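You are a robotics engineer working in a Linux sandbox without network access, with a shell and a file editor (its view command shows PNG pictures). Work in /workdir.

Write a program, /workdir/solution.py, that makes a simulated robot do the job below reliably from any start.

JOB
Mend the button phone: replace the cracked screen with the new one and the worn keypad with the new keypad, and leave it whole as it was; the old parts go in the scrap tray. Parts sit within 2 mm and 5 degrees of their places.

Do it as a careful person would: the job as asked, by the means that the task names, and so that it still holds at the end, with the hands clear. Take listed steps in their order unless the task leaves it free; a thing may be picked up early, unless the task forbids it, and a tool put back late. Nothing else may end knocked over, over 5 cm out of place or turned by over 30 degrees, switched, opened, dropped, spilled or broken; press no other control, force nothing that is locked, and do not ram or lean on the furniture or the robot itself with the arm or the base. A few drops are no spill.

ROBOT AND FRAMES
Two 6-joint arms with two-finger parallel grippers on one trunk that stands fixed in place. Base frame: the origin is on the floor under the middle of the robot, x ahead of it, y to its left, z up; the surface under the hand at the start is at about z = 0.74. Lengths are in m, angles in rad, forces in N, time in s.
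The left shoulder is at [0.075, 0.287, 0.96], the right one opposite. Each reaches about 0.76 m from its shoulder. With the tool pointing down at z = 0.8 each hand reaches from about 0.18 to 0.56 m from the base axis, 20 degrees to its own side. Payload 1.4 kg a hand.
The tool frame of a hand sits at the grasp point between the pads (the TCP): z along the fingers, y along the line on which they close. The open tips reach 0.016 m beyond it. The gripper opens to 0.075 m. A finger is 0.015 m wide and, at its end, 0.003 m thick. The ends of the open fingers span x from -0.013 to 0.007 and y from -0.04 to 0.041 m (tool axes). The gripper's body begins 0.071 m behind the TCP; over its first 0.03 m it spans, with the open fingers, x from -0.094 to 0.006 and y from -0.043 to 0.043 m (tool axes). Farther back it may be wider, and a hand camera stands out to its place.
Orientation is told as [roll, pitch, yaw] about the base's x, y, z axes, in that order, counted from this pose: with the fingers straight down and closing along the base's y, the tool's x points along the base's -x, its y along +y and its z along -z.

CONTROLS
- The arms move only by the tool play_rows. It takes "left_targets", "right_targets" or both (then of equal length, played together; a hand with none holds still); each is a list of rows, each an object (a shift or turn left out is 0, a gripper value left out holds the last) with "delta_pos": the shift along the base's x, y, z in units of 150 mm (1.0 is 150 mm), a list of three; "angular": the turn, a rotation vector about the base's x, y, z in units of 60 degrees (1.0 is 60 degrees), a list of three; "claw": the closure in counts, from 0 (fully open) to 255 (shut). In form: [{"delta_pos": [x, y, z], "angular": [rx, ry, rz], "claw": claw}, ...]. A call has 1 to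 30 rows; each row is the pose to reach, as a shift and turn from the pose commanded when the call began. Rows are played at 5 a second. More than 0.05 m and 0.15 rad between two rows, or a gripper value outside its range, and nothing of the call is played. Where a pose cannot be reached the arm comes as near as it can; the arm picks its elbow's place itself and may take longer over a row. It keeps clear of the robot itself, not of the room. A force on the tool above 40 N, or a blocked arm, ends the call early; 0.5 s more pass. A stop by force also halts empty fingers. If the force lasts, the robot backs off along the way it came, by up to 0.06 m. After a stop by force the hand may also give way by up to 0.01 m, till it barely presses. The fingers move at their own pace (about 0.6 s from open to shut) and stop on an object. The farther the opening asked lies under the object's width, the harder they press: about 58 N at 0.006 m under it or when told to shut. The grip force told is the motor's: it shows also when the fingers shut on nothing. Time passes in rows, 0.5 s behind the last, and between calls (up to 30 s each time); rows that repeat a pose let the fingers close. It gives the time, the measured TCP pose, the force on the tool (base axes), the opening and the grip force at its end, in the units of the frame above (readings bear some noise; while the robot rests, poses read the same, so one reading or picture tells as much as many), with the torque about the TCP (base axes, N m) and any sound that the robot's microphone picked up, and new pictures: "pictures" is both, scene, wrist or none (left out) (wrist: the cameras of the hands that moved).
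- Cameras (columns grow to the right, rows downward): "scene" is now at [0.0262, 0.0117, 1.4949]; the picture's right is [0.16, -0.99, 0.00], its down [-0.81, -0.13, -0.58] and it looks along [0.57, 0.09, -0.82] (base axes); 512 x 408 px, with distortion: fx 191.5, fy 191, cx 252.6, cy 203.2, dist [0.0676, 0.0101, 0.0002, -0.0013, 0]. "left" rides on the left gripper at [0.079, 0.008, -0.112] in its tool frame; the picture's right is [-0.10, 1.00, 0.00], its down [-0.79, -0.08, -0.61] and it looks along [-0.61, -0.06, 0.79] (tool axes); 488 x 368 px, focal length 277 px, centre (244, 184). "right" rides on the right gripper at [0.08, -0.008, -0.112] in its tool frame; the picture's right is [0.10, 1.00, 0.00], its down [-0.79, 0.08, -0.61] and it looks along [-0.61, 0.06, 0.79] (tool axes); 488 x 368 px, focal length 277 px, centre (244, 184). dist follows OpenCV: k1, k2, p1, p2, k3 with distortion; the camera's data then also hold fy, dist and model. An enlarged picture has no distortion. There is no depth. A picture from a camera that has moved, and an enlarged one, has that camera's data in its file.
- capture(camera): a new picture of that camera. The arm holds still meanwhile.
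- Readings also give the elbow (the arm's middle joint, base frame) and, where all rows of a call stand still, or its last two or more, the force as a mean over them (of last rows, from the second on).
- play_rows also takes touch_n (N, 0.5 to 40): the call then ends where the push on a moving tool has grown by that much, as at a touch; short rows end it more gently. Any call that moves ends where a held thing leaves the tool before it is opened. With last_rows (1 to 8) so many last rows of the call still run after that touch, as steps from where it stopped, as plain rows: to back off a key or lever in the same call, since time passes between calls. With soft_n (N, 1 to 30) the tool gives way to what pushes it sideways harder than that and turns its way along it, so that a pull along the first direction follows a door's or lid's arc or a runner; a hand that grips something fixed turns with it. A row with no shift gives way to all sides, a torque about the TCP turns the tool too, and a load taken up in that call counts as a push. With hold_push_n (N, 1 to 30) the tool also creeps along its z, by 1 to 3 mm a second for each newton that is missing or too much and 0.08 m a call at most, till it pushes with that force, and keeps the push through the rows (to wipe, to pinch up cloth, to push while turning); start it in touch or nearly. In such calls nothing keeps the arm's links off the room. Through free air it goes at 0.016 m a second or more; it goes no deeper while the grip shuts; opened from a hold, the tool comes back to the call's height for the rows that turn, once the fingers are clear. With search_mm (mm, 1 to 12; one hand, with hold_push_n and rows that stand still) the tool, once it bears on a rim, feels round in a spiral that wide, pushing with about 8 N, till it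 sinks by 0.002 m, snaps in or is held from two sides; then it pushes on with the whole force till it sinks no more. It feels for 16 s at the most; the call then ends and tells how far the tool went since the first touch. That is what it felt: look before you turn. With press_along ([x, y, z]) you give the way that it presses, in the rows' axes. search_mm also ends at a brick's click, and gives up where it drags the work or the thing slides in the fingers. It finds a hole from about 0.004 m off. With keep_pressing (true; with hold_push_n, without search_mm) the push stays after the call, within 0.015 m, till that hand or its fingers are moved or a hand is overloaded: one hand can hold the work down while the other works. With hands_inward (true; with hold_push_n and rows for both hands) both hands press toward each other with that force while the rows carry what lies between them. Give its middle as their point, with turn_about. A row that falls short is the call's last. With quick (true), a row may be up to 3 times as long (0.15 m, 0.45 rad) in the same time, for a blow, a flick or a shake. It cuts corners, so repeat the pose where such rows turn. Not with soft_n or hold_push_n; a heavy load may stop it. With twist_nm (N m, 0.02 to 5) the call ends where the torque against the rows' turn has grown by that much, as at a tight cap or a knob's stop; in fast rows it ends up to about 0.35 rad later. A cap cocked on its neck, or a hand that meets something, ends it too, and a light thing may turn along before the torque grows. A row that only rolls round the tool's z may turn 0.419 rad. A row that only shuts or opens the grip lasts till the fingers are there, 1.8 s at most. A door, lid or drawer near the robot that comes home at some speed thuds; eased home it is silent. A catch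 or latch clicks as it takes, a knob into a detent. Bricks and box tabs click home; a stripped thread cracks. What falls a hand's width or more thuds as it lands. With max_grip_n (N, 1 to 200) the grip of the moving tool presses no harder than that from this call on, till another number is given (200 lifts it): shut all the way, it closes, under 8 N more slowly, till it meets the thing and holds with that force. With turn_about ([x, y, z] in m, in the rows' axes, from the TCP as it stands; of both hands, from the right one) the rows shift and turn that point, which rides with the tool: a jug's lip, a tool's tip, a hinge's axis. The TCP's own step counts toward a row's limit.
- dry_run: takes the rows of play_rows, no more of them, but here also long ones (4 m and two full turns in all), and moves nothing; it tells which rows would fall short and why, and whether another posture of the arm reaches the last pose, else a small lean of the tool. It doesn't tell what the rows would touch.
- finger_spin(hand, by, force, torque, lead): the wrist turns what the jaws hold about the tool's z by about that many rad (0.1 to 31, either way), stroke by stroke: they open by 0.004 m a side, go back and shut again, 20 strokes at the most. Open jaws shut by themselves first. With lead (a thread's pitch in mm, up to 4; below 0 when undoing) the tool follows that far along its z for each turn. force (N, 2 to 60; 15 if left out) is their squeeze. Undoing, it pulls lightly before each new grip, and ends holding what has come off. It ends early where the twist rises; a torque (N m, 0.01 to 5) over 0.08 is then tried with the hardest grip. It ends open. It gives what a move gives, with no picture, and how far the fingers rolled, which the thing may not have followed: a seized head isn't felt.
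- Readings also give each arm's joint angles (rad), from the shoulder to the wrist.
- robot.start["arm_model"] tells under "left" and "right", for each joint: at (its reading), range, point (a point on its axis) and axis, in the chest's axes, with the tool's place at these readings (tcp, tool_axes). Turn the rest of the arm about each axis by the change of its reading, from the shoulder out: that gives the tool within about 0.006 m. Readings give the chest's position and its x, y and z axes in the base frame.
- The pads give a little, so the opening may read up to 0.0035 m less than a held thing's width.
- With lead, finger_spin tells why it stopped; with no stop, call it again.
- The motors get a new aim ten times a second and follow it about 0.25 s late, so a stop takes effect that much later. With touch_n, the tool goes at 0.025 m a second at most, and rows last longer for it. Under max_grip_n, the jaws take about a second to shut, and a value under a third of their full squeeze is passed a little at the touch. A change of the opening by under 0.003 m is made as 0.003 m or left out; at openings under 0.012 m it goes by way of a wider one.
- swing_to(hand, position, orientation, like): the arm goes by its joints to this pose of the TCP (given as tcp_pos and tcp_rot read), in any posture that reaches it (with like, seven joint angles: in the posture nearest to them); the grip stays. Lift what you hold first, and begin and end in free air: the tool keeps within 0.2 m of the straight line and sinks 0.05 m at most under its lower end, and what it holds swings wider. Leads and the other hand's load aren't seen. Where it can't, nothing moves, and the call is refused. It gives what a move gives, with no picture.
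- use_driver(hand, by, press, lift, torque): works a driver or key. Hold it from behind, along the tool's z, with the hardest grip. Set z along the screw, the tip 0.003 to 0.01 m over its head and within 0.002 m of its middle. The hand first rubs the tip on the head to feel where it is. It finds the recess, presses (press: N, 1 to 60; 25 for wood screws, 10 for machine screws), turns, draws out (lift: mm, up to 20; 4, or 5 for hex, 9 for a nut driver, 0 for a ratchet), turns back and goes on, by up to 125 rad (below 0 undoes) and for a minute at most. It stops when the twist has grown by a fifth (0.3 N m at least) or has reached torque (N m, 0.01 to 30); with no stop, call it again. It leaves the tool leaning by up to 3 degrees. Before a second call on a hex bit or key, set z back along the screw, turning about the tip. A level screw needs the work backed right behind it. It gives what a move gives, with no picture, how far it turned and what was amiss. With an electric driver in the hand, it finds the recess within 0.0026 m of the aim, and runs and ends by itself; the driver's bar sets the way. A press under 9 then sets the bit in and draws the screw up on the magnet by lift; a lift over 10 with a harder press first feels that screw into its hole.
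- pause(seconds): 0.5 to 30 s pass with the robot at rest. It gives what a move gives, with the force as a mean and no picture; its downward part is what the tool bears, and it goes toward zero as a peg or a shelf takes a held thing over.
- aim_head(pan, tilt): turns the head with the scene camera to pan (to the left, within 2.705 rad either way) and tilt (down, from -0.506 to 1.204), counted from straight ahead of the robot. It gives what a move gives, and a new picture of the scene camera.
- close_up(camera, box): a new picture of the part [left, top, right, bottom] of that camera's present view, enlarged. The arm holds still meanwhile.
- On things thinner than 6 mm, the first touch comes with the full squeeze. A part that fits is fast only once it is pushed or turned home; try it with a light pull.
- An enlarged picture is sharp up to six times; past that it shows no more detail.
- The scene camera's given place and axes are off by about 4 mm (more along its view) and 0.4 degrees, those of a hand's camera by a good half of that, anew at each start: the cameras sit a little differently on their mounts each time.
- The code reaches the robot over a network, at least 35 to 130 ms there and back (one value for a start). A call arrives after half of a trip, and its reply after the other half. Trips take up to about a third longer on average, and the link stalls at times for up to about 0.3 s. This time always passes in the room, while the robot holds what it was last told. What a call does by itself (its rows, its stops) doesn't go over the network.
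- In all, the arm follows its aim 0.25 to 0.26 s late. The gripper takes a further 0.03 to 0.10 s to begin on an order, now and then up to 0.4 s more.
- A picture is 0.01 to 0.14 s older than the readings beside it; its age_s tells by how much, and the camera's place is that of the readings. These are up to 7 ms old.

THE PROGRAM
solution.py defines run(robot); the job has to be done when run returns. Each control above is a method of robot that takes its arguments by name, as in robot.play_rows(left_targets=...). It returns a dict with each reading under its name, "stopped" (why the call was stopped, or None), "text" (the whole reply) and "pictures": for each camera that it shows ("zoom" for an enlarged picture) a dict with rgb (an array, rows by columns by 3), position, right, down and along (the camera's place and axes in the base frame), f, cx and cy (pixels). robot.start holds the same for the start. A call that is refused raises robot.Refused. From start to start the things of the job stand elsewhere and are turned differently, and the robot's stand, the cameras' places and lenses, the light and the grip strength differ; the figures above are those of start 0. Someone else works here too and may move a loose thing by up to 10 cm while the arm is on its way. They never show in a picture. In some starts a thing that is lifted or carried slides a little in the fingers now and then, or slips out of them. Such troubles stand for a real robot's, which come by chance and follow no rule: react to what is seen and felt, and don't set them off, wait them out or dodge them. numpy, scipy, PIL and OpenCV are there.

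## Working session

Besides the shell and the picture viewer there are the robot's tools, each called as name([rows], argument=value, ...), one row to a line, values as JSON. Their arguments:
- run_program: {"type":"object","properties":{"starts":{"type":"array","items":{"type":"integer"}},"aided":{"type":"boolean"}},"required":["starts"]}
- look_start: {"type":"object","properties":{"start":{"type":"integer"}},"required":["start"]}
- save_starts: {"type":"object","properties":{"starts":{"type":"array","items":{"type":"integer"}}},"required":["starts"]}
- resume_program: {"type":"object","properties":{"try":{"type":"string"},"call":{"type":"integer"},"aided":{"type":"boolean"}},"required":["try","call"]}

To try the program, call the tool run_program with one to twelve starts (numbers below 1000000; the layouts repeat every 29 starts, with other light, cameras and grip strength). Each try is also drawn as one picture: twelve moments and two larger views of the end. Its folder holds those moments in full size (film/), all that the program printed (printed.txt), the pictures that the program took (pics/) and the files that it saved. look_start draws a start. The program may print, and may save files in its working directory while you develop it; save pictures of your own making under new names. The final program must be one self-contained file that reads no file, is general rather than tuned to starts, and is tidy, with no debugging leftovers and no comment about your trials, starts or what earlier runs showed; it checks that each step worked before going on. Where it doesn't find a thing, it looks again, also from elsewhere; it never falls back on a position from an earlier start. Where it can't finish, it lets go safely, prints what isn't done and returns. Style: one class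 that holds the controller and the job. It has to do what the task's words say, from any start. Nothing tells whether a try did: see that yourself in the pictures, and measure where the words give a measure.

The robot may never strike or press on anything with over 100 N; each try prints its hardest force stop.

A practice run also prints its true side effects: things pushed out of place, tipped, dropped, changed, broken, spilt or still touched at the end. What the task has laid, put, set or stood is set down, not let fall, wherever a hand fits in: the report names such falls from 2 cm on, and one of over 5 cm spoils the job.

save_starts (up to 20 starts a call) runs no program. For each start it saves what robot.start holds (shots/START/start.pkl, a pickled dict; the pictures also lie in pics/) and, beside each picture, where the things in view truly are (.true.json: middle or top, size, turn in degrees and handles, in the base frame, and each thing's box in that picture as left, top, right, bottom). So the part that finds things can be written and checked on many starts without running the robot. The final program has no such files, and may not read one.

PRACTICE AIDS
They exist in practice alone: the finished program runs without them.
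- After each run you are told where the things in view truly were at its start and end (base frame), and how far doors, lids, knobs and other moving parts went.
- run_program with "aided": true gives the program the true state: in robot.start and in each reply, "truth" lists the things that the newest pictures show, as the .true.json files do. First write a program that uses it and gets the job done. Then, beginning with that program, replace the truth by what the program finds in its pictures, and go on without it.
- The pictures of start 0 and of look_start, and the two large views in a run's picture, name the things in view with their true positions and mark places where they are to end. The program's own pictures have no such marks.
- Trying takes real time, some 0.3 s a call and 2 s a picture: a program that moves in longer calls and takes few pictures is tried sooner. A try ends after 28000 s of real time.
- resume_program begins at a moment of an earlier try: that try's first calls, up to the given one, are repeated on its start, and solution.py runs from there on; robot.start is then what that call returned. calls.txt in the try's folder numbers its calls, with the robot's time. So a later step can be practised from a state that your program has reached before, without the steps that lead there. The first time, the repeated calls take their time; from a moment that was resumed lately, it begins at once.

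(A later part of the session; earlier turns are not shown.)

```bash
cd /workdir && ls && cat mk.sh && wc -l src/* && cat runs/030_start19/log.txt | head -150
```

```text
P.json
P2.json
__pycache__
ba.py
base0.py
core1.py
dev.py
drops.py
ed.py
exp.py
items.pkl
kp.pkl
lib.py
mk.sh
mont.py
old
ov.py
pics
pm.py
pm2.py
res.py
rs.py
runs
shots
solution.py
src
src_v1
src_v2
start0
t1.py
t10.py
t11.py
t12.py
t13.py
t14.py
t2.py
t3.py
t4.py
t5.py
t6.py
t7.py
t8.py
t9.py
tdrop.py
tplan.py
v
cat src/[a-y]_*.py > solution.py
if [ "$1" != final ]; then sed "s/^DROP=0.0/DROP=${1:-0.0}/" src/z_debug.py >> solution.py; fi
python3 -m py_compile solution.py
   12 src/a_head.py
   64 src/b_model.py
   50 src/c_geom.py
  307 src/d_vision.py
   77 src/e_kin.py
  833 src/f_job.py
  102 src/z_debug.py
 1445 total
  spot o10 scrap tray True [1.68] [ 477.0  166.3  740.0   -0.0   -0.0 -179.7] 
  spot o10 parts mat True [1.88] [ 389.8 -133.0  740.0    0.0    0.0  -14.3] 
  spot o10 cracked screen True [0.77, 1.04, 1.59] [  0.9  -2.5 -43.1  -4.7   5.5   0.6] FACE DOWN
  spot o10 new screen True [0.55, 0.87, 0.82, 1.55] [  1.7  -7.0 -32.2  23.0  31.5   5.4] FACE DOWN
  spot o10 worn keypad True [1.2, 1.33, 0.02, 0.87] [ -0.5  -4.2 -19.0  -0.6   2.9  -0.9] 
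  spot o10 new keypad True [1.75] [ -0.1  -2.4 -18.0   0.2   5.3  -0.6] 
  spot o10 front shell True [1.46, 1.63] [ -0.4  -3.2 -39.3  -8.4  -1.0  -0.6] 
GRIP 10 front shell [405.6  16.8 745.7  -8.4  -0.5   6.4] left [0.0, 0.18, -1.0] z 2.9 open 18 cost 1.0 0s
  sight 13 phone 0.95 [ 1.5 -1.3  2.9  1.6 -0.4 -1.1]
 calib left 0.85 [ 3.3  0.7 -6.8 -0.1  0.0 -0.0] [-1.0  2.9 -2.7 -1.6  0.4  1.1]
  sight 16 phone 0.93 [ 1.0  0.5 -1.6 -0.2 -0.0  0.3]
  spot 17 front shell True [1.58] [ 0.7  2.6 -2.4  1.5 -0.5  0.4] 
GRIP 17 front shell [406.3  19.4 743.3  -7.0  -1.1   6.7] left [0.0, 0.18, -1.0] z 2.9 open 18 cost 1.0 0s
  settle [0.2 0.6 0.8 0.1 0.2 0.0] 0 [0.2 0.6 0.8 0.1 0.2 0.0]
  sight 19 front shell 0.92 [-0.3 -0.1 -0.4  0.3  0.0  0.0]
  settle [ 1.4  0.2  2.7 -0.3 -0.1 -0.0] 3 [ 0.5  0.2  0.5 -0.9  0.0  0.1]
  sight 24 front shell 0.90 [ 0.7  0.3 -0.1  0.1  0.0  0.1]
  sight 32 front shell 0.72 [ 0.3  0.1  0.1 -0.4 -0.2 -0.2]
 picked 32 w 48.9 corner [-43.7  -0.0   2.4] [ -0.8 -10.2   0.1]
  press 0 [0.9, 0.1, 0.0] [0.3 0.2 0.4 0.0 0.0 0.1]
  spot 44 front shell True [1.64] [ 0.6  0.2  0.5 -0.3 -0.5 -0.0] 
GRIP 44 cracked screen [432.9  78.5 741.9   4.8   8.1 142.4] left [3.0, 0.18, 0.0] z 2.3 open 10 cost 0.9 0s
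  spot 48 cracked screen True [0.42, 0.72, 1.69] [-2.2  5.4 -3.1  4.3 -4.8 -0.8] FACE DOWN
GRIP 48 cracked screen [430.7  84.0 738.9   0.6   0.7 141.9] left [3.0, 0.18, 0.0] z 2.3 open 18 cost 0.8 0s
  settle [ 1.4 -0.5  2.5 -0.3  0.1 -0.1] 0 [ 1.4 -0.5  2.5 -0.3  0.1 -0.1]
  sight 50 cracked screen 0.98 [-0.4 -2.0  0.7  0.1 -0.0 -0.0]
  settle [ 1.9 -1.4  5.3 -0.5 -0.2 -0.2] 8 [ 0.7 -0.9  2.6 -0.3 -0.6  0.3]
  sight 60 cracked screen 0.98 [ 0.5  0.3 -0.1  0.1 -0.1  0.1]
  settle [ 0.2 -1.2  2.7 -0.4 -0.6  0.2] 8 [ 1.2 -1.0  1.4 -0.4 -1.9 -0.1]
  sight 69 cracked screen 0.98 [ 0.5  0.9 -0.2 -0.0 -0.0  0.1]
  settle [ 0.6 -1.9  1.5 -0.4 -1.9 -0.2] 8 [-1.9 -0.3 -0.2  0.1  0.2 -0.1]
  sight 78 cracked screen 0.98 [ 0.0  0.6  0.0 -0.0  0.1  0.1]
  settle [-1.9 -1.0 -0.2  0.1  0.1 -0.2] 5 [-0.2 -0.6  0.5  0.4 -0.5  0.0]
  sight 84 cracked screen 1.00 [-0.2 -0.5  0.3  0.1 -0.1  0.0]
  sight 88 cracked screen 0.98 [ 0.3  0.4  0.1  0.0 -0.2 -0.1]
 picked 88 w 45.1 corner [-0.0  5.2  1.2] [ -8.4  -8.4 -89.6]
  sight 92 cracked screen 0.97 [-0.2 -0.0  0.2 -0.1  0.1 -0.1]
  sight FAIL 92 scrap tray 0.26
PRINT 92 Mishap: the scrap tray is not where it was
  press 0 [0.0, 0.0, 0.6] [ 0.5  0.1  0.3  0.0 -0.1  0.0]
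  spot 102 cracked screen True [0.45, 0.63, 1.73] [ 0.8 -0.1 -1.3 -0.1 -0.9  0.1] FACE DOWN
  spot o107 scrap tray True [1.68] [ 0.1  2.5  0.0  0.0  0.0 -1.3] 
  spot o107 parts mat True [1.91] [ 0.0 -0.0  0.0  0.0  0.0 -0.0] 
  spot o107 cracked screen True [0.28, 0.31, 1.91] [-0.5  0.2 -1.8 -0.3  8.5 -0.6] FACE DOWN
  spot o107 new screen True [0.59, 0.91, 1.92] [ -2.3   3.6 -10.8 -18.6 -27.2  -5.0] FACE DOWN
  spot o107 worn keypad True [1.3, 1.41, 0.57, 0.91] [-1.6  2.2  0.0 -0.6 -0.4 -1.5] 
  spot o107 new keypad True [1.76] [-0.0  0.0  0.0  0.1  0.4  0.0] 
  spot o107 front shell True [1.76] [-0.2 -3.2 -0.4  0.3  0.8 -0.1] 
GRIP 107 cracked screen [274.6 -41.3 741.9  -0.1   7.4  -0.5] left [0.0, 0.12, 0.0] z 1.9 open 18 cost 0.3 0s
  spot 110 cracked screen True [0.19, 0.34, 1.76] [-0.3  1.7 -0.8 -0.8 -3.1 -0.2] FACE DOWN
GRIP 110 cracked screen [274.3 -39.6 741.1  -0.9   4.3  -0.7] left [0.0, 0.06, 0.0] z 1.6 open 18 cost 0.3 0s
  settle [ 0.5 -0.9  1.7  0.2 -0.1  0.1] 0 [ 0.5 -0.9  1.7  0.2 -0.1  0.1]
  sight 112 cracked screen 0.82 [ 2.2  0.7 -0.9  1.1 -0.4  0.9]
  settle [-1.0  0.3  1.0  0.1  0.2 -0.1] 6 [ 0.3 -0.7  0.4 -0.3 -0.2  0.1]
  sight 120 cracked screen 0.75 [-0.2 -0.1  0.3  0.3 -0.2  0.1]
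  sight 124 cracked screen 0.88 [-0.4  0.3 -0.3 -0.3 -0.2  0.0]
 picked 124 w 40.5 corner [-6.9 -0.3  1.9] [ 0.0 -3.0  0.3]
  sight 128 cracked screen 0.91 [-0.7 -0.2  0.8 -0.3  0.5 -0.3]
  sight 128 scrap tray 0.97 [-2.5  6.3 -1.8  0.1  0.8 -0.5]
  press 0 [-1.4, 0.5, -0.4] [-0.1 -0.4  0.7  0.0  0.1 -0.0]
  spot 139 cracked screen False [0.79, 0.69, 0.45, 0.47]  FACE DOWN
  spot o144 scrap tray True [1.56] [ 2.3 -6.4  0.0  0.0  0.0  0.5] 
  spot o144 parts mat True [1.91] [-0.0  0.0  0.0  0.0  0.0  0.0] 
  spot o144 cracked screen False [0.83, 0.84, 0.72, 0.46]  FACE DOWN
  spot o144 new screen True [0.44, 0.73, 1.92] [-0.0  0.0  0.0 -0.1  0.0  0.0] FACE DOWN
  spot o144 worn keypad True [1.31, 1.4, 0.86, 1.17] [-0.0  0.2 -0.0  1.3  0.1  0.2] 
  spot o144 new keypad True [1.76] [ 0.0 -0.0 -0.0  0.0  0.2 -0.0] 
  spot o144 front shell True [1.78] [-0.4 -0.0  1.0  0.2  0.2 -0.1] 
GRIP 144 worn keypad [488.8 114.2 766.0  -0.2   2.6 -14.1] left [0.0, 0.18, 0.0] z 2.3 open 18 cost 0.2 0s
  spot 147 worn keypad True [1.45, 1.46, 0.92, 0.94] [-0.2  3.9 -2.8  0.5 -2.2  0.2] 
GRIP 147 worn keypad [488.6 118.1 763.1   0.6   0.5 -13.9] left [0.0, 0.18, 0.0] z 2.3 open 18 cost 0.2 0s
  settle [-1.5  1.0 -1.7  0.0  0.3  0.1] 0 [-1.5  1.0 -1.7  0.0  0.3  0.1]
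  sight 149 worn keypad 0.81 [ 0.5 -0.6  0.5 -0.0 -0.0  0.2]
  settle [ 1.6 -0.4  3.3 -0.3 -0.4 -0.1] 1 [-0.4  0.6 -0.2 -0.1 -0.2  0.1]
  sight 152 worn keypad 0.81 [-0.1 -0.1 -0.3  0.0  0.0  0.0]
  sight 156 worn keypad 0.53 [ 0.0 -0.0  0.2  0.2 -0.2  0.2]
 picked 156 w 40.0 corner [-6.3  0.0  1.0] [ -0.3 -10.3   0.0]
  sight 160 worn keypad 0.74 [ 0.0 -0.1 -0.1 -0.1  0.1 -0.1]
  sight 160 scrap tray 0.93 [ 0.0  7.0 -2.8  0.1  0.7 -0.2]
  press 0 [-0.4, 0.7, 1.3] [ 0.0 -0.6  0.6 -0.1 -0.1 -0.2]
  spot 172 worn keypad False [1.04, 1.12, 0.15, 0.34]  
  spot o177 scrap tray True [1.43] [ 0.4 -5.8  0.0  0.0  0.0 -1.0] 
  spot o177 parts mat True [1.91] [ 0.0 -0.0  0.0  0.0  0.0  0.0] 
  spot o177 cracked screen False [0.9, 0.94, 0.0, 0.51]  FACE DOWN
  spot o177 new screen True [0.49, 0.73, 1.92] [-0.0 -0.0 -0.0  0.1 -0.0 -0.0] FACE DOWN
  spot o177 worn keypad False [0.94, 1.11, 0.2, 0.26]  
  spot o177 new keypad True [1.76] [-0.0 -0.0 -0.0 -0.1 -0.5  0.0] 
  spot o177 front shell True [1.77] [ 0.4  0.1 -1.0 -0.1 -0.2  0.1] 
GRIP 177 new screen [ 566.4 -141.4  741.9    7.2   -4.3  149.6] right [2.0, 0.54, 0.0] z 4.4 open 18 cost 1.1 1s
  sight 180 phone 0.88 [ 0.5 12.3  2.9  2.4 -1.3 -0.1]
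 calib right 0.88 [ 0.2 -1.9 -5.7 -0.1  0.0 -0.1] [ 1.3 -9.1 -1.8 -2.4  1.3  0.1]
  spot 183 new screen True [0.45, 0.51, 1.83] [ 3.9 -3.0  0.8 -4.5 -4.5 -1.0] FACE DOWN
GRIP 183 new screen [ 570.3 -144.4  742.7   -0.4    0.0  148.8] right [3.0, 0.48, 0.0] z 4.1 open 18 cost 1.0 2s
  spot 186 new screen True [0.41, 0.57, 1.86] [ 0.5 -1.0  1.4 -1.3 -0.5  0.2] FACE DOWN
GRIP 186 new screen [ 570.8 -145.4  744.1   -1.5    1.4  149.0] right [3.0, 0.48, 0.0] z 4.1 open 18 cost 1.0 2s
  settle [-2.1  0.3  1.1 -0.1  0.4  0.1] 1 [ 1.9 -0.2  0.7 -0.0 -0.6 -0.2]
  sight 189 new screen 0.99 [-0.9  2.2 -0.4  0.2 -0.1  0.1]
  settle [ 0.1 -0.8  2.7 -0.2 -0.5 -0.0] 1 [-0.4 -0.7 -0.5  0.3 -0.6  0.0]
  sight 192 new screen 1.00 [-0.3  0.5  0.2  0.1 -0.0  0.1]
  settle [-0.1 -1.1 -0.8  0.2 -0.5 -0.1] 3 [ 0.2  0.2 -0.3  0.8 -0.6 -0.0]
  sight 196 new screen 1.00 [ 0.4 -0.7 -0.0 -0.1 -0.1 -0.2]
  settle [-1.2 -0.2  0.8  0.3  0.0 -0.1] 2 [-0.4 -0.2 -0.2  0.4 -0.5  0.0]
  sight 203 new screen 1.00 [-1.3  1.0  0.3 -0.1 -0.0 -0.2]
  sight 207 new screen 0.98 [ 0.4  0.4 -0.2 -0.2 -0.5  0.8]
 picked 207 w 45.1 corner [0.2 3.3 0.6] [-21.5 -22.1 -88.8]
MEETING 207 right [ 450.0 -120.0  940.0] [-0.8  0.0 -1.5] [0.0 1.0 0.0] [-0.0, 0.52, 2.35, -1.04, 0.48, 1.59] [0.54, 0.77, 1.77, -0.97, 0.54, 0.26] 0s
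PRINT turn
  sight 212 new screen 0.50 [  10.0    6.0   -1.7    0.9 -178.6    8.1]
  sight 214 new screen 0.79 [ 3.8 -3.1 -2.4  0.2  0.3  0.2]
  sight 221 new screen 0.65 [-0.2 -0.6 -0.7 -0.0 -0.1  0.1]
  !! 222 play_rows stopped in row 26 (left hand): the held thing left the tool; the commanded pose is now the measured one []
PRINT 222 Mishap: the new screen slipped out of the fingers
  spot o227 scrap tray True [1.43] [-0.0  0.0  0.0  0.0  0.0  0.0] 
  spot o227 parts mat True [1.91] [0.0 0.0 0.0 0.0 0.0 0.0] 
  spot o227 cracked screen False [0.91, 0.98, 0.0, 0.5]  FACE DOWN
  spot o227 new screen True [1.6] [ -2.8   0.5 -43.5   0.8   2.7   2.0] 
  spot o227 worn keypad False [0.92, 1.08, 0.0, 0.0]  
  spot o227 new keypad True [1.77] [ 0.0  0.0  0.0  0.1 -0.1 -0.0] 
  spot o227 front shell True [1.77] [-0.4 -0.1  1.0  0.0  0.2 -0.0] 
GRIP 227 new screen [438.6  61.7 740.8   1.7   2.7  36.7] right [0.0, 0.42, 0.0] z 3.7 open 18 cost 0.5 0s
  spot 231 new screen True [1.92] [-1.4  5.5  3.7 -0.4 -2.6 -0.1] 
GRIP 231 new screen [437.3  67.2 744.4   0.5   0.3  36.6] right [0.0, 0.36, 0.0] z 3.4 open 18 cost 0.4 0s
  settle [-1.0 -0.8  2.7  0.0  0.1 -0.1] 1 [-0.2 -0.7  0.9  0.2 -0.2 -0.1]
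  sight 234 new screen 1.00 [-0.4 -0.2 -0.3 -0.0  0.1 -0.0]
  settle [-0.8 -0.7  3.9  0.0 -0.1  0.0] 3 [ 0.0 -0.2  0.0  0.4 -0.5 -0.1]
  sight 239 new screen 0.99 [ 0.1  0.3 -0.2  0.0 -0.1 -0.1]
  sight 243 new screen 0.83 [-0.3 -0.2  0.2  0.0 -0.0  0.0]
 picked 243 w 40.0 corner [-3.1 -0.0  0.3] [  0.1 -21.6   0.3]
  sight 247 new screen 0.94 [-0.3 -0.0 -5.1 -0.1  6.1  0.2]
  sight 247 phone 0.93 [ 2.6 -1.8  2.3 -0.0 -0.3 -0.1]
  sight 249 new screen 0.98 [ 0.2 -0.1  0.9 -1.7 -2.9  0.1]
  sight 249 phone 0.94 [-1.4  2.0  1.6  0.1  0.3  0.4]
  sight 251 new screen 0.98 [ 0.0 -0.0 -0.0 -0.0 -0.0  0.0]
  sight 251 phone 0.99 [ 1.0 -2.4 -1.1 -0.1  0.0 -0.3]
  sight 253 new screen 0.98 [ 0.0 -0.0 -0.0  0.1 -0.0  0.0]
  sight 253 phone 0.99 [-0.0 -0.3 -0.1 -0.1 -0.0 -0.0]
  settle [-0.4 -1.5  0.8  0.1  0.1 -0.1] 2 [-0.3  0.2  0.4  0.2 -0.1  0.2]
  settle [-0.3  0.2  3.8  0.2 -0.1  0.2] 4 [-0.2 -0.2 -0.2  0.6 -0.4  0.1]
  sight 260 new screen 0.96 [ 0.1  0.0 -0.1 -0.0  0.5  0.0]
  sight 260 phone 0.94 [ 0.1  0.9  0.4  0.1 -0.2  0.1]
  settle [-0.1 -1.1 -0.8  0.5  0.3 -0.0] 8 [-0.3 -0.4  0.1  0.7  0.4  0.1]
  sight 269 new screen 0.95 [-0.1  0.0 -0.0  0.0  1.0  0.1]
  sight 269 phone 0.95 [ 0.2 -0.2 -0.1  0.0 -0.1 -0.0]
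  press 4 [0.3, -0.1, 3.6] [-0.4 -0.7 -0.7  0.0  0.1 -0.0]
  sight 274 new screen 0.96 [-0.0 -0.0  0.2 -0.1 -0.5  0.2]
  sight 274 phone 0.94 [-0.7 -0.8 -0.6 -0.0  0.2 -0.1]
 MISFIT 274 insert new screen [0.5 0.4 0.8] [-0.2, -0.11, 0.35, 0.87, 0.34, 0.53] [0.496, -0.03, 0.769] 1
  press 0.5 [-0.2, 0.4, 0.0] [0.2 0.8 1.1 0.0 0.0 0.1]
 MISFIT 277 sits new screen [1.0 1.5 1.9] [-0.0, 0.71, 1.45, 0.87, 0.34, 0.65] [0.496, -0.03, 0.769] 0
  sight 278 phone 0.93 [ 0.8  0.7  1.8  0.1 -0.1  0.1]
```

```bash
cd /workdir && cat src/f_job.py
```

```text
# ---------------------------------------------------------------- the job

AREA_CENTRE, AREA_SPAN = np.array([440.0, -20.0, TABLE]), (270, 470)
TRAVEL_HEIGHT = TABLE + 45
SCREEN_SEAT, KEYPAD_SEAT, SHELL_SEAT = pose(26, 0, BOARD), pose(-26, 0, BOARD), pose(0, 0, BOARD)
LEVEL = [np.eye(4)]
TILTS = [moved(np.eye(4), turn=(tilt * np.cos(way), tilt * np.sin(way), 0))
         for tilt, count in ((0.27, 6), (0.58, 10), (0.88, 12)) for way in np.arange(count) * 2 * np.pi / count]
CERTAIN = 1.55


def make_thing(name, models, seat=None, squeeze=20, likely=1.25):
    """Something on the bench. A part has a seat in the phone and a second model, which shows it face down.

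    A match in a picture counts from the score likely on."""
    body = next(solid for solid in models[0] if solid.step)
    flip = pose(z=max(solid.top for solid in models[0]), roll=np.pi)
    return SimpleNamespace(name=name, models=models, seat=seat, squeeze=squeeze, likely=likely, flip=flip,
                           long=body.long, wide=body.wide, high=body.top, pose=None, face=0, fitted=False,
                           installed=False, spare=None, missed=[])


def footprint(thing, margin=0.0, count=2):
    """A grid of points on the underside of a thing and margin mm beyond it."""
    x, y = np.linspace(-1, 1, count) * (np.array([[thing.long], [thing.wide]]) / 2 + margin)
    return np.array(list(product(x, y, [0])))


class PhoneMender:
    """Controls the two arms by their cameras and does the job. A step that fails raises RuntimeError."""

    def __init__(self, robot):
        self.robot, self.reading, self.heard = robot, robot.start, ""
        self.bench = self.tray_spot = None
        self.hands = [self.make_hand("left", 1), self.make_hand("right", -1)]
        self.phone = make_thing("phone", [HOLDER])
        self.tray = make_thing("scrap tray", [TRAY])
        self.mat = make_thing("parts mat", [MAT])
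        self.old_screen = make_thing("cracked screen", [SCREEN, SCREEN_BACK], SCREEN_SEAT)
        self.old_keypad = make_thing("worn keypad", [WORN_KEYPAD, WORN_KEYPAD_BACK], KEYPAD_SEAT)
        self.screen = make_thing("new screen", [SCREEN, SCREEN_BACK], SCREEN_SEAT)
        self.keypad = make_thing("new keypad", [NEW_KEYPAD, NEW_KEYPAD_BACK], KEYPAD_SEAT)
        self.shell = make_thing("front shell", [SHELL, SHELL_BACK], SHELL_SEAT, squeeze=40, likely=1.05)
        self.parts = [self.old_screen, self.screen, self.old_keypad, self.keypad, self.shell]
        self.things = [self.phone, self.tray, self.mat] + self.parts
        self.old_screen.fitted = self.old_keypad.fitted = self.shell.fitted = True

    def make_hand(self, name, side):
        """The state of an arm: fix corrects its readings, mount is its pose in its camera, held that of its load."""
        hand = SimpleNamespace(name=name, side=side, chain=make_chain(self.reading, name), fix=np.zeros(6), load=None,
                               held=None, lens=make_view(self.reading["pictures"][name]), parked=False,
                               calibrated=False, home=pose(270, 400 * side, TABLE + 220, 0.3 * side) @ DOWN)
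        hand.command = self.read(hand)
        hand.mount = inverse(hand.lens.camera) @ hand.command
        return hand

    def other_hand(self, hand):
        return next(other for other in self.hands if other is not hand)

    # ------------------------------------------------------------ readings

    def call(self, control, **arguments):
        """Uses one of the robot's controls and keeps its readings and what it heard."""
        try:
            reply = getattr(self.robot, control)(**arguments)
        except self.robot.Refused as refusal:
            raise RuntimeError(f"{control} was refused: {refusal}") from refusal
        self.reading = {**self.reading, **reply}
        self.heard += "".join(line for line in reply["text"].splitlines() if line.startswith("heard"))
        return reply

    def read(self, hand):
        position, angles = self.reading[hand.name + "_tcp_pos"], self.reading[hand.name + "_tcp_rot"]
        return pose(*np.multiply(position, 1000), *angles[::-1]) @ DOWN @ TIPS

    def tool(self, hand):
        return moved(self.read(hand), hand.fix[:3], hand.fix[3:])

    def width(self, hand):
        return 1000 * self.reading[hand.name + "_width"]

    def push(self, hand):
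        return self.reading[hand.name + "_wrist_force"][2]

    def joints_for(self, hand, tool, near=None):
        near = np.delete(self.reading[hand.name + "_joint angles"], 2) if near is None else near
        joints = solve_joints(hand.chain, tool, near)
        if joints is None:
            raise RuntimeError(f"the {hand.name} hand cannot reach there")
        return joints

    # ------------------------------------------------------------ motion

    def swing(self, hand, tool):
        """Goes to a pose by the joints, which also leaves no doubt about what the arm's command is."""
        tcp = tool @ inverse(TIPS) @ DOWN
        try:
            reply = self.call("swing_to", hand=hand.name, position=(tcp[:3, 3] / 1000).tolist(),
                              orientation=Rotation.from_matrix(tcp[:3, :3]).as_euler("xyz").tolist(),
                              like=list(self.reading[hand.name + "_joint angles"]))
        except RuntimeError:
            path = np.linspace(self.joints_for(hand, hand.command), self.joints_for(hand, tool), 12)
            self.play(hand, [forward(hand.chain, joints)[0] for joints in path])
        else:
            self.follow(hand, tool, reply["stopped"])

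    def play(self, hand, commands, width=None, step=25, **options):
        """Commands these poses one after the other, in rows of at most step mm."""
        path = []
        for start, end in zip([hand.command] + commands, commands):
            path += straight_path(start, end, step)
        for first in range(0, len(path), 30):
            rows = []
            for command in path[first:first + 30]:
                change = difference(command @ inverse(TIPS), hand.command @ inverse(TIPS))
                rows.append({"delta_pos": (change[:3] / 150).tolist(), "angular": (change[3:] * 3 / np.pi).tolist()})
                if width is not None:
                    rows[-1]["claw"] = round(255 * (1 - min(width, 75) / 75))
            self.follow(hand, command, self.call("play_rows", **{hand.name + "_targets": rows}, **options)["stopped"])

    def follow(self, hand, command, stopped):
        """Notes where a move has left the hand and its load, and whether it went well."""
        hand.command, hand.parked = self.read(hand) if stopped else command, False
        part = hand.load
        if part:
            part.pose = self.tool(hand) @ hand.held
            if self.width(hand) < part.wide - 6:
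                hand.load = None
                raise RuntimeError(f"the {part.name} slipped out of the fingers")
        if stopped:
            raise RuntimeError(f"the {hand.name} hand was {stopped}")

    def move(self, hand, *goals, **options):
        """Takes the hand along straight lines; each joint's command leads by what friction holds it back."""
        stops = [self.read(hand)] + [moved(goal, -hand.fix[:3], -hand.fix[3:]) for goal in goals]
        joints, commands = self.joints_for(hand, stops[0]), []
        for start, end in zip(stops, stops[1:]):
            for tool in straight_path(start, end, 18):
                joints, before = self.joints_for(hand, tool, joints), joints
                commands.append(forward(hand.chain, joints + JOINT_LAG * np.tanh((joints - before) / 0.002))[0])
        self.play(hand, commands + commands[-1:], **options)

    def nudge(self, hand, goal):
        """A small correction by elbow and wrist alone, while friction holds the base and the shoulder."""
        joints = self.joints_for(hand, self.read(hand))
        lag = np.clip(self.joints_for(hand, hand.command) - joints, -0.025, 0.025)[2:]
        weights = np.array([1, 1, 1, 30, 30, 30])
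        step = np.linalg.lstsq(weights[:, None] * forward(hand.chain, joints)[1][:, 2:],
                               weights * difference(goal, self.tool(hand)), rcond=None)[0]
        lead = np.sign(step) * np.maximum(np.sign(step) * lag, 0.8 * JOINT_LAG[2:])
        joints[2:] += 0.7 * step + np.where(np.abs(step) > 0.001, lead, lag)
        self.play(hand, [forward(hand.chain, joints)[0]] * 2, step=2)

    def is_at(self, hand, goal, across, height):
        miss = difference(goal, self.tool(hand))
        return length(miss[:2]) < across and abs(miss[2]) < height

    def settle(self, hand, goal, across, height):
        """Nudges the hand to a goal, and moves it there afresh if that has turned the wrist too far."""
        for _ in range(8):
            if length(difference(goal, self.tool(hand))[3:]) > 0.05:
                self.move(hand, goal @ pose(z=-1))
            elif not self.is_at(hand, goal, across, height):
                self.nudge(hand, goal)

    def press(self, hand, force):
        """Loads the soft joints so that the hand, which is in touch, pushes straight down with this force."""
        joints = self.joints_for(hand, self.read(hand))
        joints = joints - force * forward(hand.chain, joints)[1][2] / JOINT_STIFFNESS
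        self.play(hand, [forward(hand.chain, joints)[0]] * 2, step=8)

    def lowest(self, hand, tool):
        """The height of the lowest point of the fingers and their load, with the hand at this pose."""
        points = apply(hand.held, footprint(hand.load)) if hand.load else [(0, -40, 0), (0, 40, 0)]
        return min(tool[2, 3], *apply(tool, points)[:, 2])

    def rise(self, hand, height=TRAVEL_HEIGHT):
        tool = self.tool(hand)
        lift = height - self.lowest(hand, tool)
        if lift > 4:
            self.move(hand, moved(tool, (0, 0, 4)), moved(tool, (0, 0, lift)))

    def park(self, hand):
        if not hand.parked:
            self.rise(hand, TABLE + 90)
            self.swing(hand, hand.home)
            hand.parked = True

    def travel(self, hand, goal, **options):
        """Takes the hand to a goal above everything on the bench, with the other hand out of the way."""
        self.park(self.other_hand(hand))
        self.rise(hand)
        lift = max(TRAVEL_HEIGHT - self.lowest(hand, goal), 0)
        self.move(hand, moved(goal, (0, 0, lift)), **options)
        self.swing(hand, hand.command)
        if lift > 2:
            self.move(hand, goal)

    # ------------------------------------------------------------ seeing

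    def model_of(self, thing):
        fitted = [part for part in self.parts if part.fitted and thing is self.phone]
        return sum((shifted(part.models[0], *part.seat[:3, 3]) for part in fitted), thing.models[thing.face])

    def others(self, thing):
        """The other things whose places are known; fitted parts count with the phone."""
        return [other for other in self.things if other is not thing and other.pose is not None and not other.fitted]

    def scene(self, view, thing, place):
        """The thing at a place and the parts that may hide it, as the camera sees them, and its index among them."""
        near = [(other, other.pose) for other in self.others(thing)
                if other.seat is not None and length((other.pose - place)[:2, 3]) < 85]
        things = sorted(near + [(thing, place)], key=lambda pair: pair[1][2, 3])
        return ([(self.model_of(other), inverse(view.camera) @ where) for other, where in things],
                [other is thing for other, _ in things].index(True))

    def zoom(self, camera, lens, points):
        """An enlarged picture of these points, which are given in the camera's frame."""
        size, pixels = np.array(lens.rgb.shape[1::-1]), project(lens, points)
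        low, high = pixels.min(axis=0).clip(0, size), pixels.max(axis=0).clip(0, size)
        extent = np.floor(size * max(*(high - low) / size, 0.17))
        corner = np.floor(np.clip((low + high - extent) / 2, 0, size - extent))
        reply = self.call("close_up", camera=camera, box=np.r_[corner, corner + extent].astype(int).tolist())
        return make_view(reply["pictures"]["zoom"])

    def look(self, hand, place, points):
        """A picture from the hand's camera of these points at a place."""
        camera = self.tool(hand) @ inverse(hand.mount)
        view = self.zoom(hand.name, hand.lens, apply(inverse(camera) @ place, points))
        view.camera, view.fingers = camera, [apply(hand.mount, piece) for piece in finger_pieces(self.width(hand))]
        return view

    def look_at(self, hand, thing, margin):
        return self.look(hand, thing.pose, footprint(thing, margin))

    def overview(self):
        """The whole working area from the head, with both arms out of the way."""
        for hand in self.hands:
            self.park(hand)
        way = AREA_CENTRE - make_view(self.robot.start["pictures"]["scene"]).camera[:3, 3]
        lens = make_view(self.call("aim_head", pan=0.0, tilt=float(np.arctan2(-way[2], way[0])))["pictures"]["scene"])
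        halves = [np.c_[(CORNERS + (0, side)) * AREA_SPAN / (1, 2), np.zeros(4)] + AREA_CENTRE for side in (-1, 1)]
        views = [self.zoom("scene", lens, apply(inverse(lens.camera), half)) for half in halves]
        self.bench = stitched(views, AREA_CENTRE, np.add(AREA_SPAN, 50))
        return self.bench

    def grounded(self, view, part, place):
        """A part's pose, slid along the line of sight until it rests on something."""
        ray = place[:3, 3] - view.camera[:3, 3]
        shifts = np.outer(TABLE + np.arange(0, 42) - place[2, 3], ray / ray[2])
        gaps = self.clearance(apply(place, footprint(part, -6, 7)) + shifts[:, None], part).min(axis=1)
        return moved(place, shifts[np.argmax(gaps > -0.5)])

    def best_match(self, view, thing, centre, span, yaws, tilts):
        """The best score and pose for a thing within span of centre, leaving out the places of other parts."""
        loose, best = thing.seat is not None, (0.0, None)
        stiffness = firmness((4, 4, 4 if view.fingers else 1), 0.1 if loose else (0.02, 0.02, 0.1),
                             view.camera[:3, :3].T)
        taken = [part.pose for part in self.parts if loose and part is not thing and part.pose is not None
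                 and abs(part.long - thing.long) < 10]
        turns = [tilt @ pose(yaw=yaw) for tilt in tilts for yaw in yaws]
        for place, likeness in candidates(view, self.model_of(thing), centre, span, turns, 4 + len(tilts) // 2,
                                          1 + thing.long / 60):
            for reaches in ((8, 5), (5, 3, 2)):
                place = self.grounded(view, thing, place) if loose else place
                placed, score = fit(view, *self.scene(view, thing, place), stiffness, reaches)
                place = view.camera @ placed
            score += likeness - 2 * max(hue_miss(view, *self.scene(view, thing, place)) - 0.3, 0)
            if score > best[0] and all(length((place - other)[:2, 3]) > 14 for other in taken):
< truncated lines 272-514 >
...n(first, joint_room(taker.chain, place @ grip),
                           joint_room(taker.chain, place @ pose(z=40) @ grip))
                if room > best:
                    best, choice = room, (place, grip)
        if choice is None:
            raise RuntimeError(f"the {part.name} cannot be turned over in this grip")
        return choice

    # ------------------------------------------------------------ handling parts

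    def approach(self, part, destination):
        """Brings an open hand over a part, wherever that lies by now; gives the hand and the grip."""
        hand, grip = self.choose_grip(part, destination)
        for attempt in range(5):
            self.calibrate(hand)
            goal = part.pose @ grip.tool
            self.travel(hand, moved(goal, (0, 0, max(TRAVEL_HEIGHT - self.lowest(hand, goal), 24))), width=75)
            if length((part.pose - self.phone.pose)[:2, 3]) < 90:
                self.register(hand, self.look_at(hand, self.phone, 0), 6, 0.04)
            seen = part.fitted or self.spot_again(self.look_at(hand, part, 30), part)
            if not seen:
                self.search(part)
                if length((part.pose @ grip.tool - goal)[:2, 3]) < 15:
                    part.missed.append(grip.quarter)
            elif attempt > 1:
                return hand, grip
            before, (hand, grip) = hand, self.choose_grip(part, destination)
            if seen and hand is before and length(difference(part.pose @ grip.tool, goal)[3:]) < 0.3:
                return hand, grip
        raise RuntimeError(f"the {part.name} is not where it was")

    def line_up(self, hand, part, grip, gap):
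        """Brings the open fingers to gap mm above the grip, by the hand's camera."""
        aim, enough = ((2, 2.5), (4, 5)) if gap else ((0.8, 0.5), (1.5, 0.7))
        self.move(hand, part.pose @ pose(z=gap + 1) @ grip.tool, width=grip.opening)
        for _ in range(4):
            self.settle(hand, part.pose @ pose(z=gap) @ grip.tool, *aim)
            view = self.look_at(hand, part, 20)
            if part.fitted:
                self.register(hand, view)
            else:
                part.pose = self.sight(view, part, 3.0, 0.03)
            if self.is_at(hand, part.pose @ pose(z=gap) @ grip.tool, *enough):
                return

    def grasp(self, hand, part, grip):
        """Shuts the fingers on the part, anew if they miss it or come to hold it too high or too low."""
        self.line_up(hand, part, grip, 11)
        for allowed in (1.3, 1.6, 4):
            self.line_up(hand, part, grip, 0)
            self.shut(hand, part.squeeze)
            if -3.5 < self.width(hand) - grip.size < 1.5 and self.is_at(hand, part.pose @ grip.tool, 6, allowed):
                hand.load, hand.held = part, inverse(self.tool(hand)) @ part.pose
                hand.held[1, 3] = 0
                return
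            self.play(hand, [hand.command] * 3, width=grip.opening)
        raise RuntimeError(f"the fingers missed the {part.name}")

    def pick(self, part, destination):
        """Grips a part by two sides and lifts it; gives the hand that holds it."""
        part.spare = self.free_spot(part)
        hand, grip = self.approach(part, destination)
        part.missed.append(grip.quarter)
        self.grasp(hand, part, grip)
        if part is self.shell:
            self.pull_off(hand)
        part.fitted = False
        self.rise(hand, self.lowest(hand, self.tool(hand)) + 13)
        self.measure_load(hand, self.look_at(hand, part, 12), either_way=True)
        part.missed.clear()
        return hand

    def fetch(self, part, destination):
        """Takes a part in a grip that suits its destination, turning it over or laying it down anew as needed."""
        for _ in range(4):
            hand = self.pick(part, destination)
            if destination(hand, part, inverse(hand.held)) is not None:
                return hand
            self.set_down(self.turn_over(hand) if part.face else hand, self.bench_place)
        raise RuntimeError(f"no good grip was found on the {part.name}")

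    def turn_over(self, giver):
        """Passes a load that is held face down to the other hand, which takes it from the front; gives that hand."""
        part, taker = giver.load, self.other_hand(giver)
        place, grip = self.meeting(giver, taker)
        self.calibrate(taker)
        self.park(taker)
        self.play(taker, [taker.command] * 3, width=75)
        self.rise(giver, TABLE + 120)
        self.swing(giver, place @ inverse(giver.held @ part.flip))
        part.pose, part.face = part.pose @ part.flip, 0
        try:
            self.swing(taker, moved(part.pose @ pose(z=40) @ grip, -taker.fix[:3], -taker.fix[3:]))
            for gap in (12, 0):
                part.pose = self.sight(self.look_at(taker, part, 25), part, 10, 0.06, either_way=True)
                turn = pose(yaw=np.pi * (part.pose[:3, 0] @ place[:3, 0] < 0))
                self.move(taker, part.pose @ turn @ pose(z=gap) @ grip)
            self.shut(taker, part.squeeze)
            if self.width(taker) < part.wide - 3.5:
                raise RuntimeError(f"the fingers missed the {part.name}")
            giver.load, taker.load, taker.held = None, part, inverse(self.tool(taker)) @ part.pose
        finally:
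            part.face = int(giver.load is part)
            self.draw_back(taker if part.face else giver)
        self.measure_load(taker, self.look_at(taker, part, 12), either_way=True)
        return taker

    def draw_back(self, hand):
        """Opens a hand and draws it back from the other one, and takes both out of the way."""
        self.play(hand, [hand.command] * 4 + [hand.command @ pose(z=-45)], width=75)
        self.park(hand)
        self.park(self.other_hand(hand))

    def shut(self, hand, squeeze):
        """Shuts the fingers and waits until they have stopped."""
        for _ in range(5):
            before = self.width(hand)
            self.play(hand, [hand.command] * 2, width=0, max_grip_n=squeeze)
            if abs(self.width(hand) - before) < 0.5 and self.reading[hand.name + "_finger_force"] > 2:
                return

    def pull_off(self, hand):
        start = self.read(hand)[2, 3]
        for _ in range(20):
            self.play(hand, [moved(hand.command, (0, 0, 4))] * 2)
            if self.read(hand)[2, 3] > start + 5 - 0.16 * self.push(hand):
                return
        raise RuntimeError("the shell does not come off")

    def release(self, hand):
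        hand.load = None
        self.play(hand, [hand.command] * 4, width=self.width(hand) + 18)
        self.rise(hand, self.tool(hand)[2, 3] + 18)

    def lay_down(self, hand):
        """Goes down until something bears the hand, eases off so that the fingers drag nothing along, and lets go."""
        for _ in range(25):
            self.play(hand, [moved(hand.command, (0, 0, -4))] * 2)
            if self.push(hand) > 2 and (self.read(hand) - hand.command)[2, 3] > 7:
                self.press(hand, 0)
                self.nudge(hand, moved(self.tool(hand), (0, 0, 1.5)))
                self.release(hand)
                return
        raise RuntimeError("nothing was felt under the hand")

    def carry(self, hand, destination, height):
        """Takes the load to this height over its destination."""
        place = destination(hand, hand.load, inverse(hand.held))
        if place is None:
            raise RuntimeError(f"the {hand.load.name} needs another grip")
        self.travel(hand, place @ pose(z=height) @ inverse(hand.held))

    def set_down(self, hand, destination):
        part = hand.load
        self.carry(hand, destination, 8)
        self.lay_down(hand)
        if not self.spot_again(self.look_at(hand, part, 30), part):
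            self.search(part)

    def misfit(self, part):
        """How far a part is from its seat: across, upward in the mean and upward at its highest corner."""
        offsets = apply(inverse(self.phone.pose @ part.seat) @ part.pose, footprint(part)) - footprint(part)
        return np.linalg.norm(offsets[:, :2], axis=1).max(), offsets[:, 2].mean(), offsets[:, 2].max()

    def observe(self, hand, shift=2.0, turn=0.015):
        """Measures how the load sits in the fingers and where the hand is over the phone."""
        view = self.look_at(hand, hand.load, 25)
        self.measure_load(hand, view)
        self.register(hand, view, shift, turn)

    def insert(self, hand):
        """Lines the load up over its seat and lowers it in; tells whether it went in."""
        part = hand.load

        def over(height):
            return self.phone.pose @ part.seat @ pose(z=height) @ inverse(hand.held)

        high, low = (11.5, 4.5) if part is self.shell else (8, 3.6)
        for _ in range(3):
            self.move(hand, over(high))
            self.observe(hand)
            if self.is_at(hand, over(high), 2, 2.5) and length(difference(over(high), self.tool(hand))[3:]) < 0.012:
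                break
        self.settle(hand, over(high - 1), 0.8, 1.5)
        for _ in range(4):
            self.settle(hand, over(low), 0.35, 0.7)
            self.observe(hand)
            if self.is_at(hand, over(low), 0.55, 1.0):
                break
        for height in (1, -0.5, -1):
            self.nudge(hand, over(height))
        self.press(hand, 4)
        self.observe(hand)
        across, up, _ = self.misfit(part)
        return across < 1.6 and up < (2.5 if part is self.shell else 1.1)

    def snap_home(self, hand):
        """Pushes the shell down until it snaps, and eases off gently."""
        force = 4
        while force < 32 and not self.snapped():
            force += 5
            self.press(hand, force)
        for less in range(force - 5, 5, -5):
            self.press(hand, less)

    def snapped(self):
        return self.heard.rfind("snap") > self.heard.rfind("pop")

    def sits(self, hand, part):
        """Looks whether a part under the hand lies in its seat; if so, it counts with the phone from now on."""
        if self.misfit(part)[0] < 10:
            view = self.look_at(hand, part, 25)
            self.register(hand, view)
            part.pose = self.sight(view, part, 2.0, 0.03)
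        across, up, highest = self.misfit(part)
        if across < 1.6 and up < 1 and highest < 1.6 and (part is not self.shell or self.snapped()):
            part.pose, part.fitted, part.installed = self.phone.pose @ part.seat, True, True
        return part.fitted

    def in_tray(self, part):
        x, y, z = (inverse(self.tray.pose) @ part.pose)[:3, 3]
        return abs(x) < self.tray.long / 2 - 16 and abs(y) < self.tray.wide / 2 - 16 and z < 16

    # ------------------------------------------------------------ the steps

    def survey(self):
        if self.phone.pose is None and not self.spot_anywhere(self.overview(), self.phone):
            self.search_by_hand(self.phone)
        for part in (self.old_screen, self.old_keypad, self.shell):
            part.pose = self.phone.pose @ part.seat
        self.search(self.tray, self.screen, self.keypad)

    def take_off(self, part):
        if length((part.pose - self.phone.pose)[:2, 3]) < 125:
            self.set_down(self.pick(part, self.bench_place), self.bench_place)

    def scrap(self, part):
        if not self.in_tray(part):
            self.tray_spot = self.free_tray_spot(part)
            hand = self.fetch(part, self.tray_place)
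            self.carry(hand, self.tray_place, 40)
            view = self.look_at(hand, self.tray, 10)
            self.measure_load(hand, view)
            self.tray.pose = standing(self.sight(view, self.tray, 8, 0.03, least=0.72))
            self.set_down(hand, self.tray_place)
        if not self.in_tray(part):
            raise RuntimeError(f"the {part.name} is not in the tray")

    def install(self, part):
        hand = self.fetch(part, self.seat_place)
        self.carry(hand, self.seat_place, 18)
        self.observe(hand, 5, 0.03)
        self.heard = ""
        if not any(self.insert(hand) for _ in range(4)):
            raise RuntimeError(f"the {part.name} does not go in")
        if part is self.shell:
            self.snap_home(hand)
        self.press(hand, 4 if part is self.shell else 0.5)
        self.release(hand)
        if not self.sits(hand, part):
            raise RuntimeError(f"the {part.name} does not sit in its place")

    def check_tray(self):
        self.search(self.tray, self.old_screen, self.old_keypad)
        self.scrap(self.old_screen)
        self.scrap(self.old_keypad)

    def free_hands(self):
        """Lays down whatever is held, on the bench if that can be reached, and takes the arms out of the way."""
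        for hand in self.hands:
            if hand.load and not hand.load.fitted and self.bench_place(hand, hand.load, inverse(hand.held)) is not None:
                self.set_down(hand, self.bench_place)
            elif hand.load:
                self.lay_down(hand)
        for hand in self.hands:
            self.park(hand)

    def recover(self, part):
        """Finds a part anew after a mishap, and makes sure that the new parts fitted before it are still in."""
        part.fitted = False
        self.search(part)
        for other in (self.screen, self.keypad):
            if other.installed:
                self.take_off(part)
                other.fitted = False
                if not self.sits(self.approach(other, self.seat_place)[0], other):
                    self.install(other)

    def attempt(self, step, *parts):
        """Does a step; after a mishap it frees the hands, looks where things are and tries again."""
        for number in range(8):
            try:
                if number:
                    self.free_hands()
                if number and parts:
                    self.recover(*parts)
                step(*parts)
                return True
            except RuntimeError as mishap:
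                print(f"Mishap: {mishap}")
        return False

    def mend(self):
        steps = [("finding the phone, the tray and the new parts", self.survey),
                 ("taking the front shell off", self.take_off, self.shell),
                 ("scrapping the cracked screen", self.scrap, self.old_screen),
                 ("scrapping the worn keypad", self.scrap, self.old_keypad),
                 ("fitting the new screen", self.install, self.screen),
                 ("fitting the new keypad", self.install, self.keypad),
                 ("snapping the front shell on", self.install, self.shell),
                 ("checking that the old parts lie in the tray", self.check_tray)]
        while steps and self.attempt(*steps[0][1:]):
            del steps[0]
        if not self.attempt(self.free_hands):
            steps.append(("taking the hands clear",))
        print("Not done: " + "; ".join(step[0] for step in steps) if steps else "The phone is mended.")


def run(robot):
    PhoneMender(robot).mend()
```

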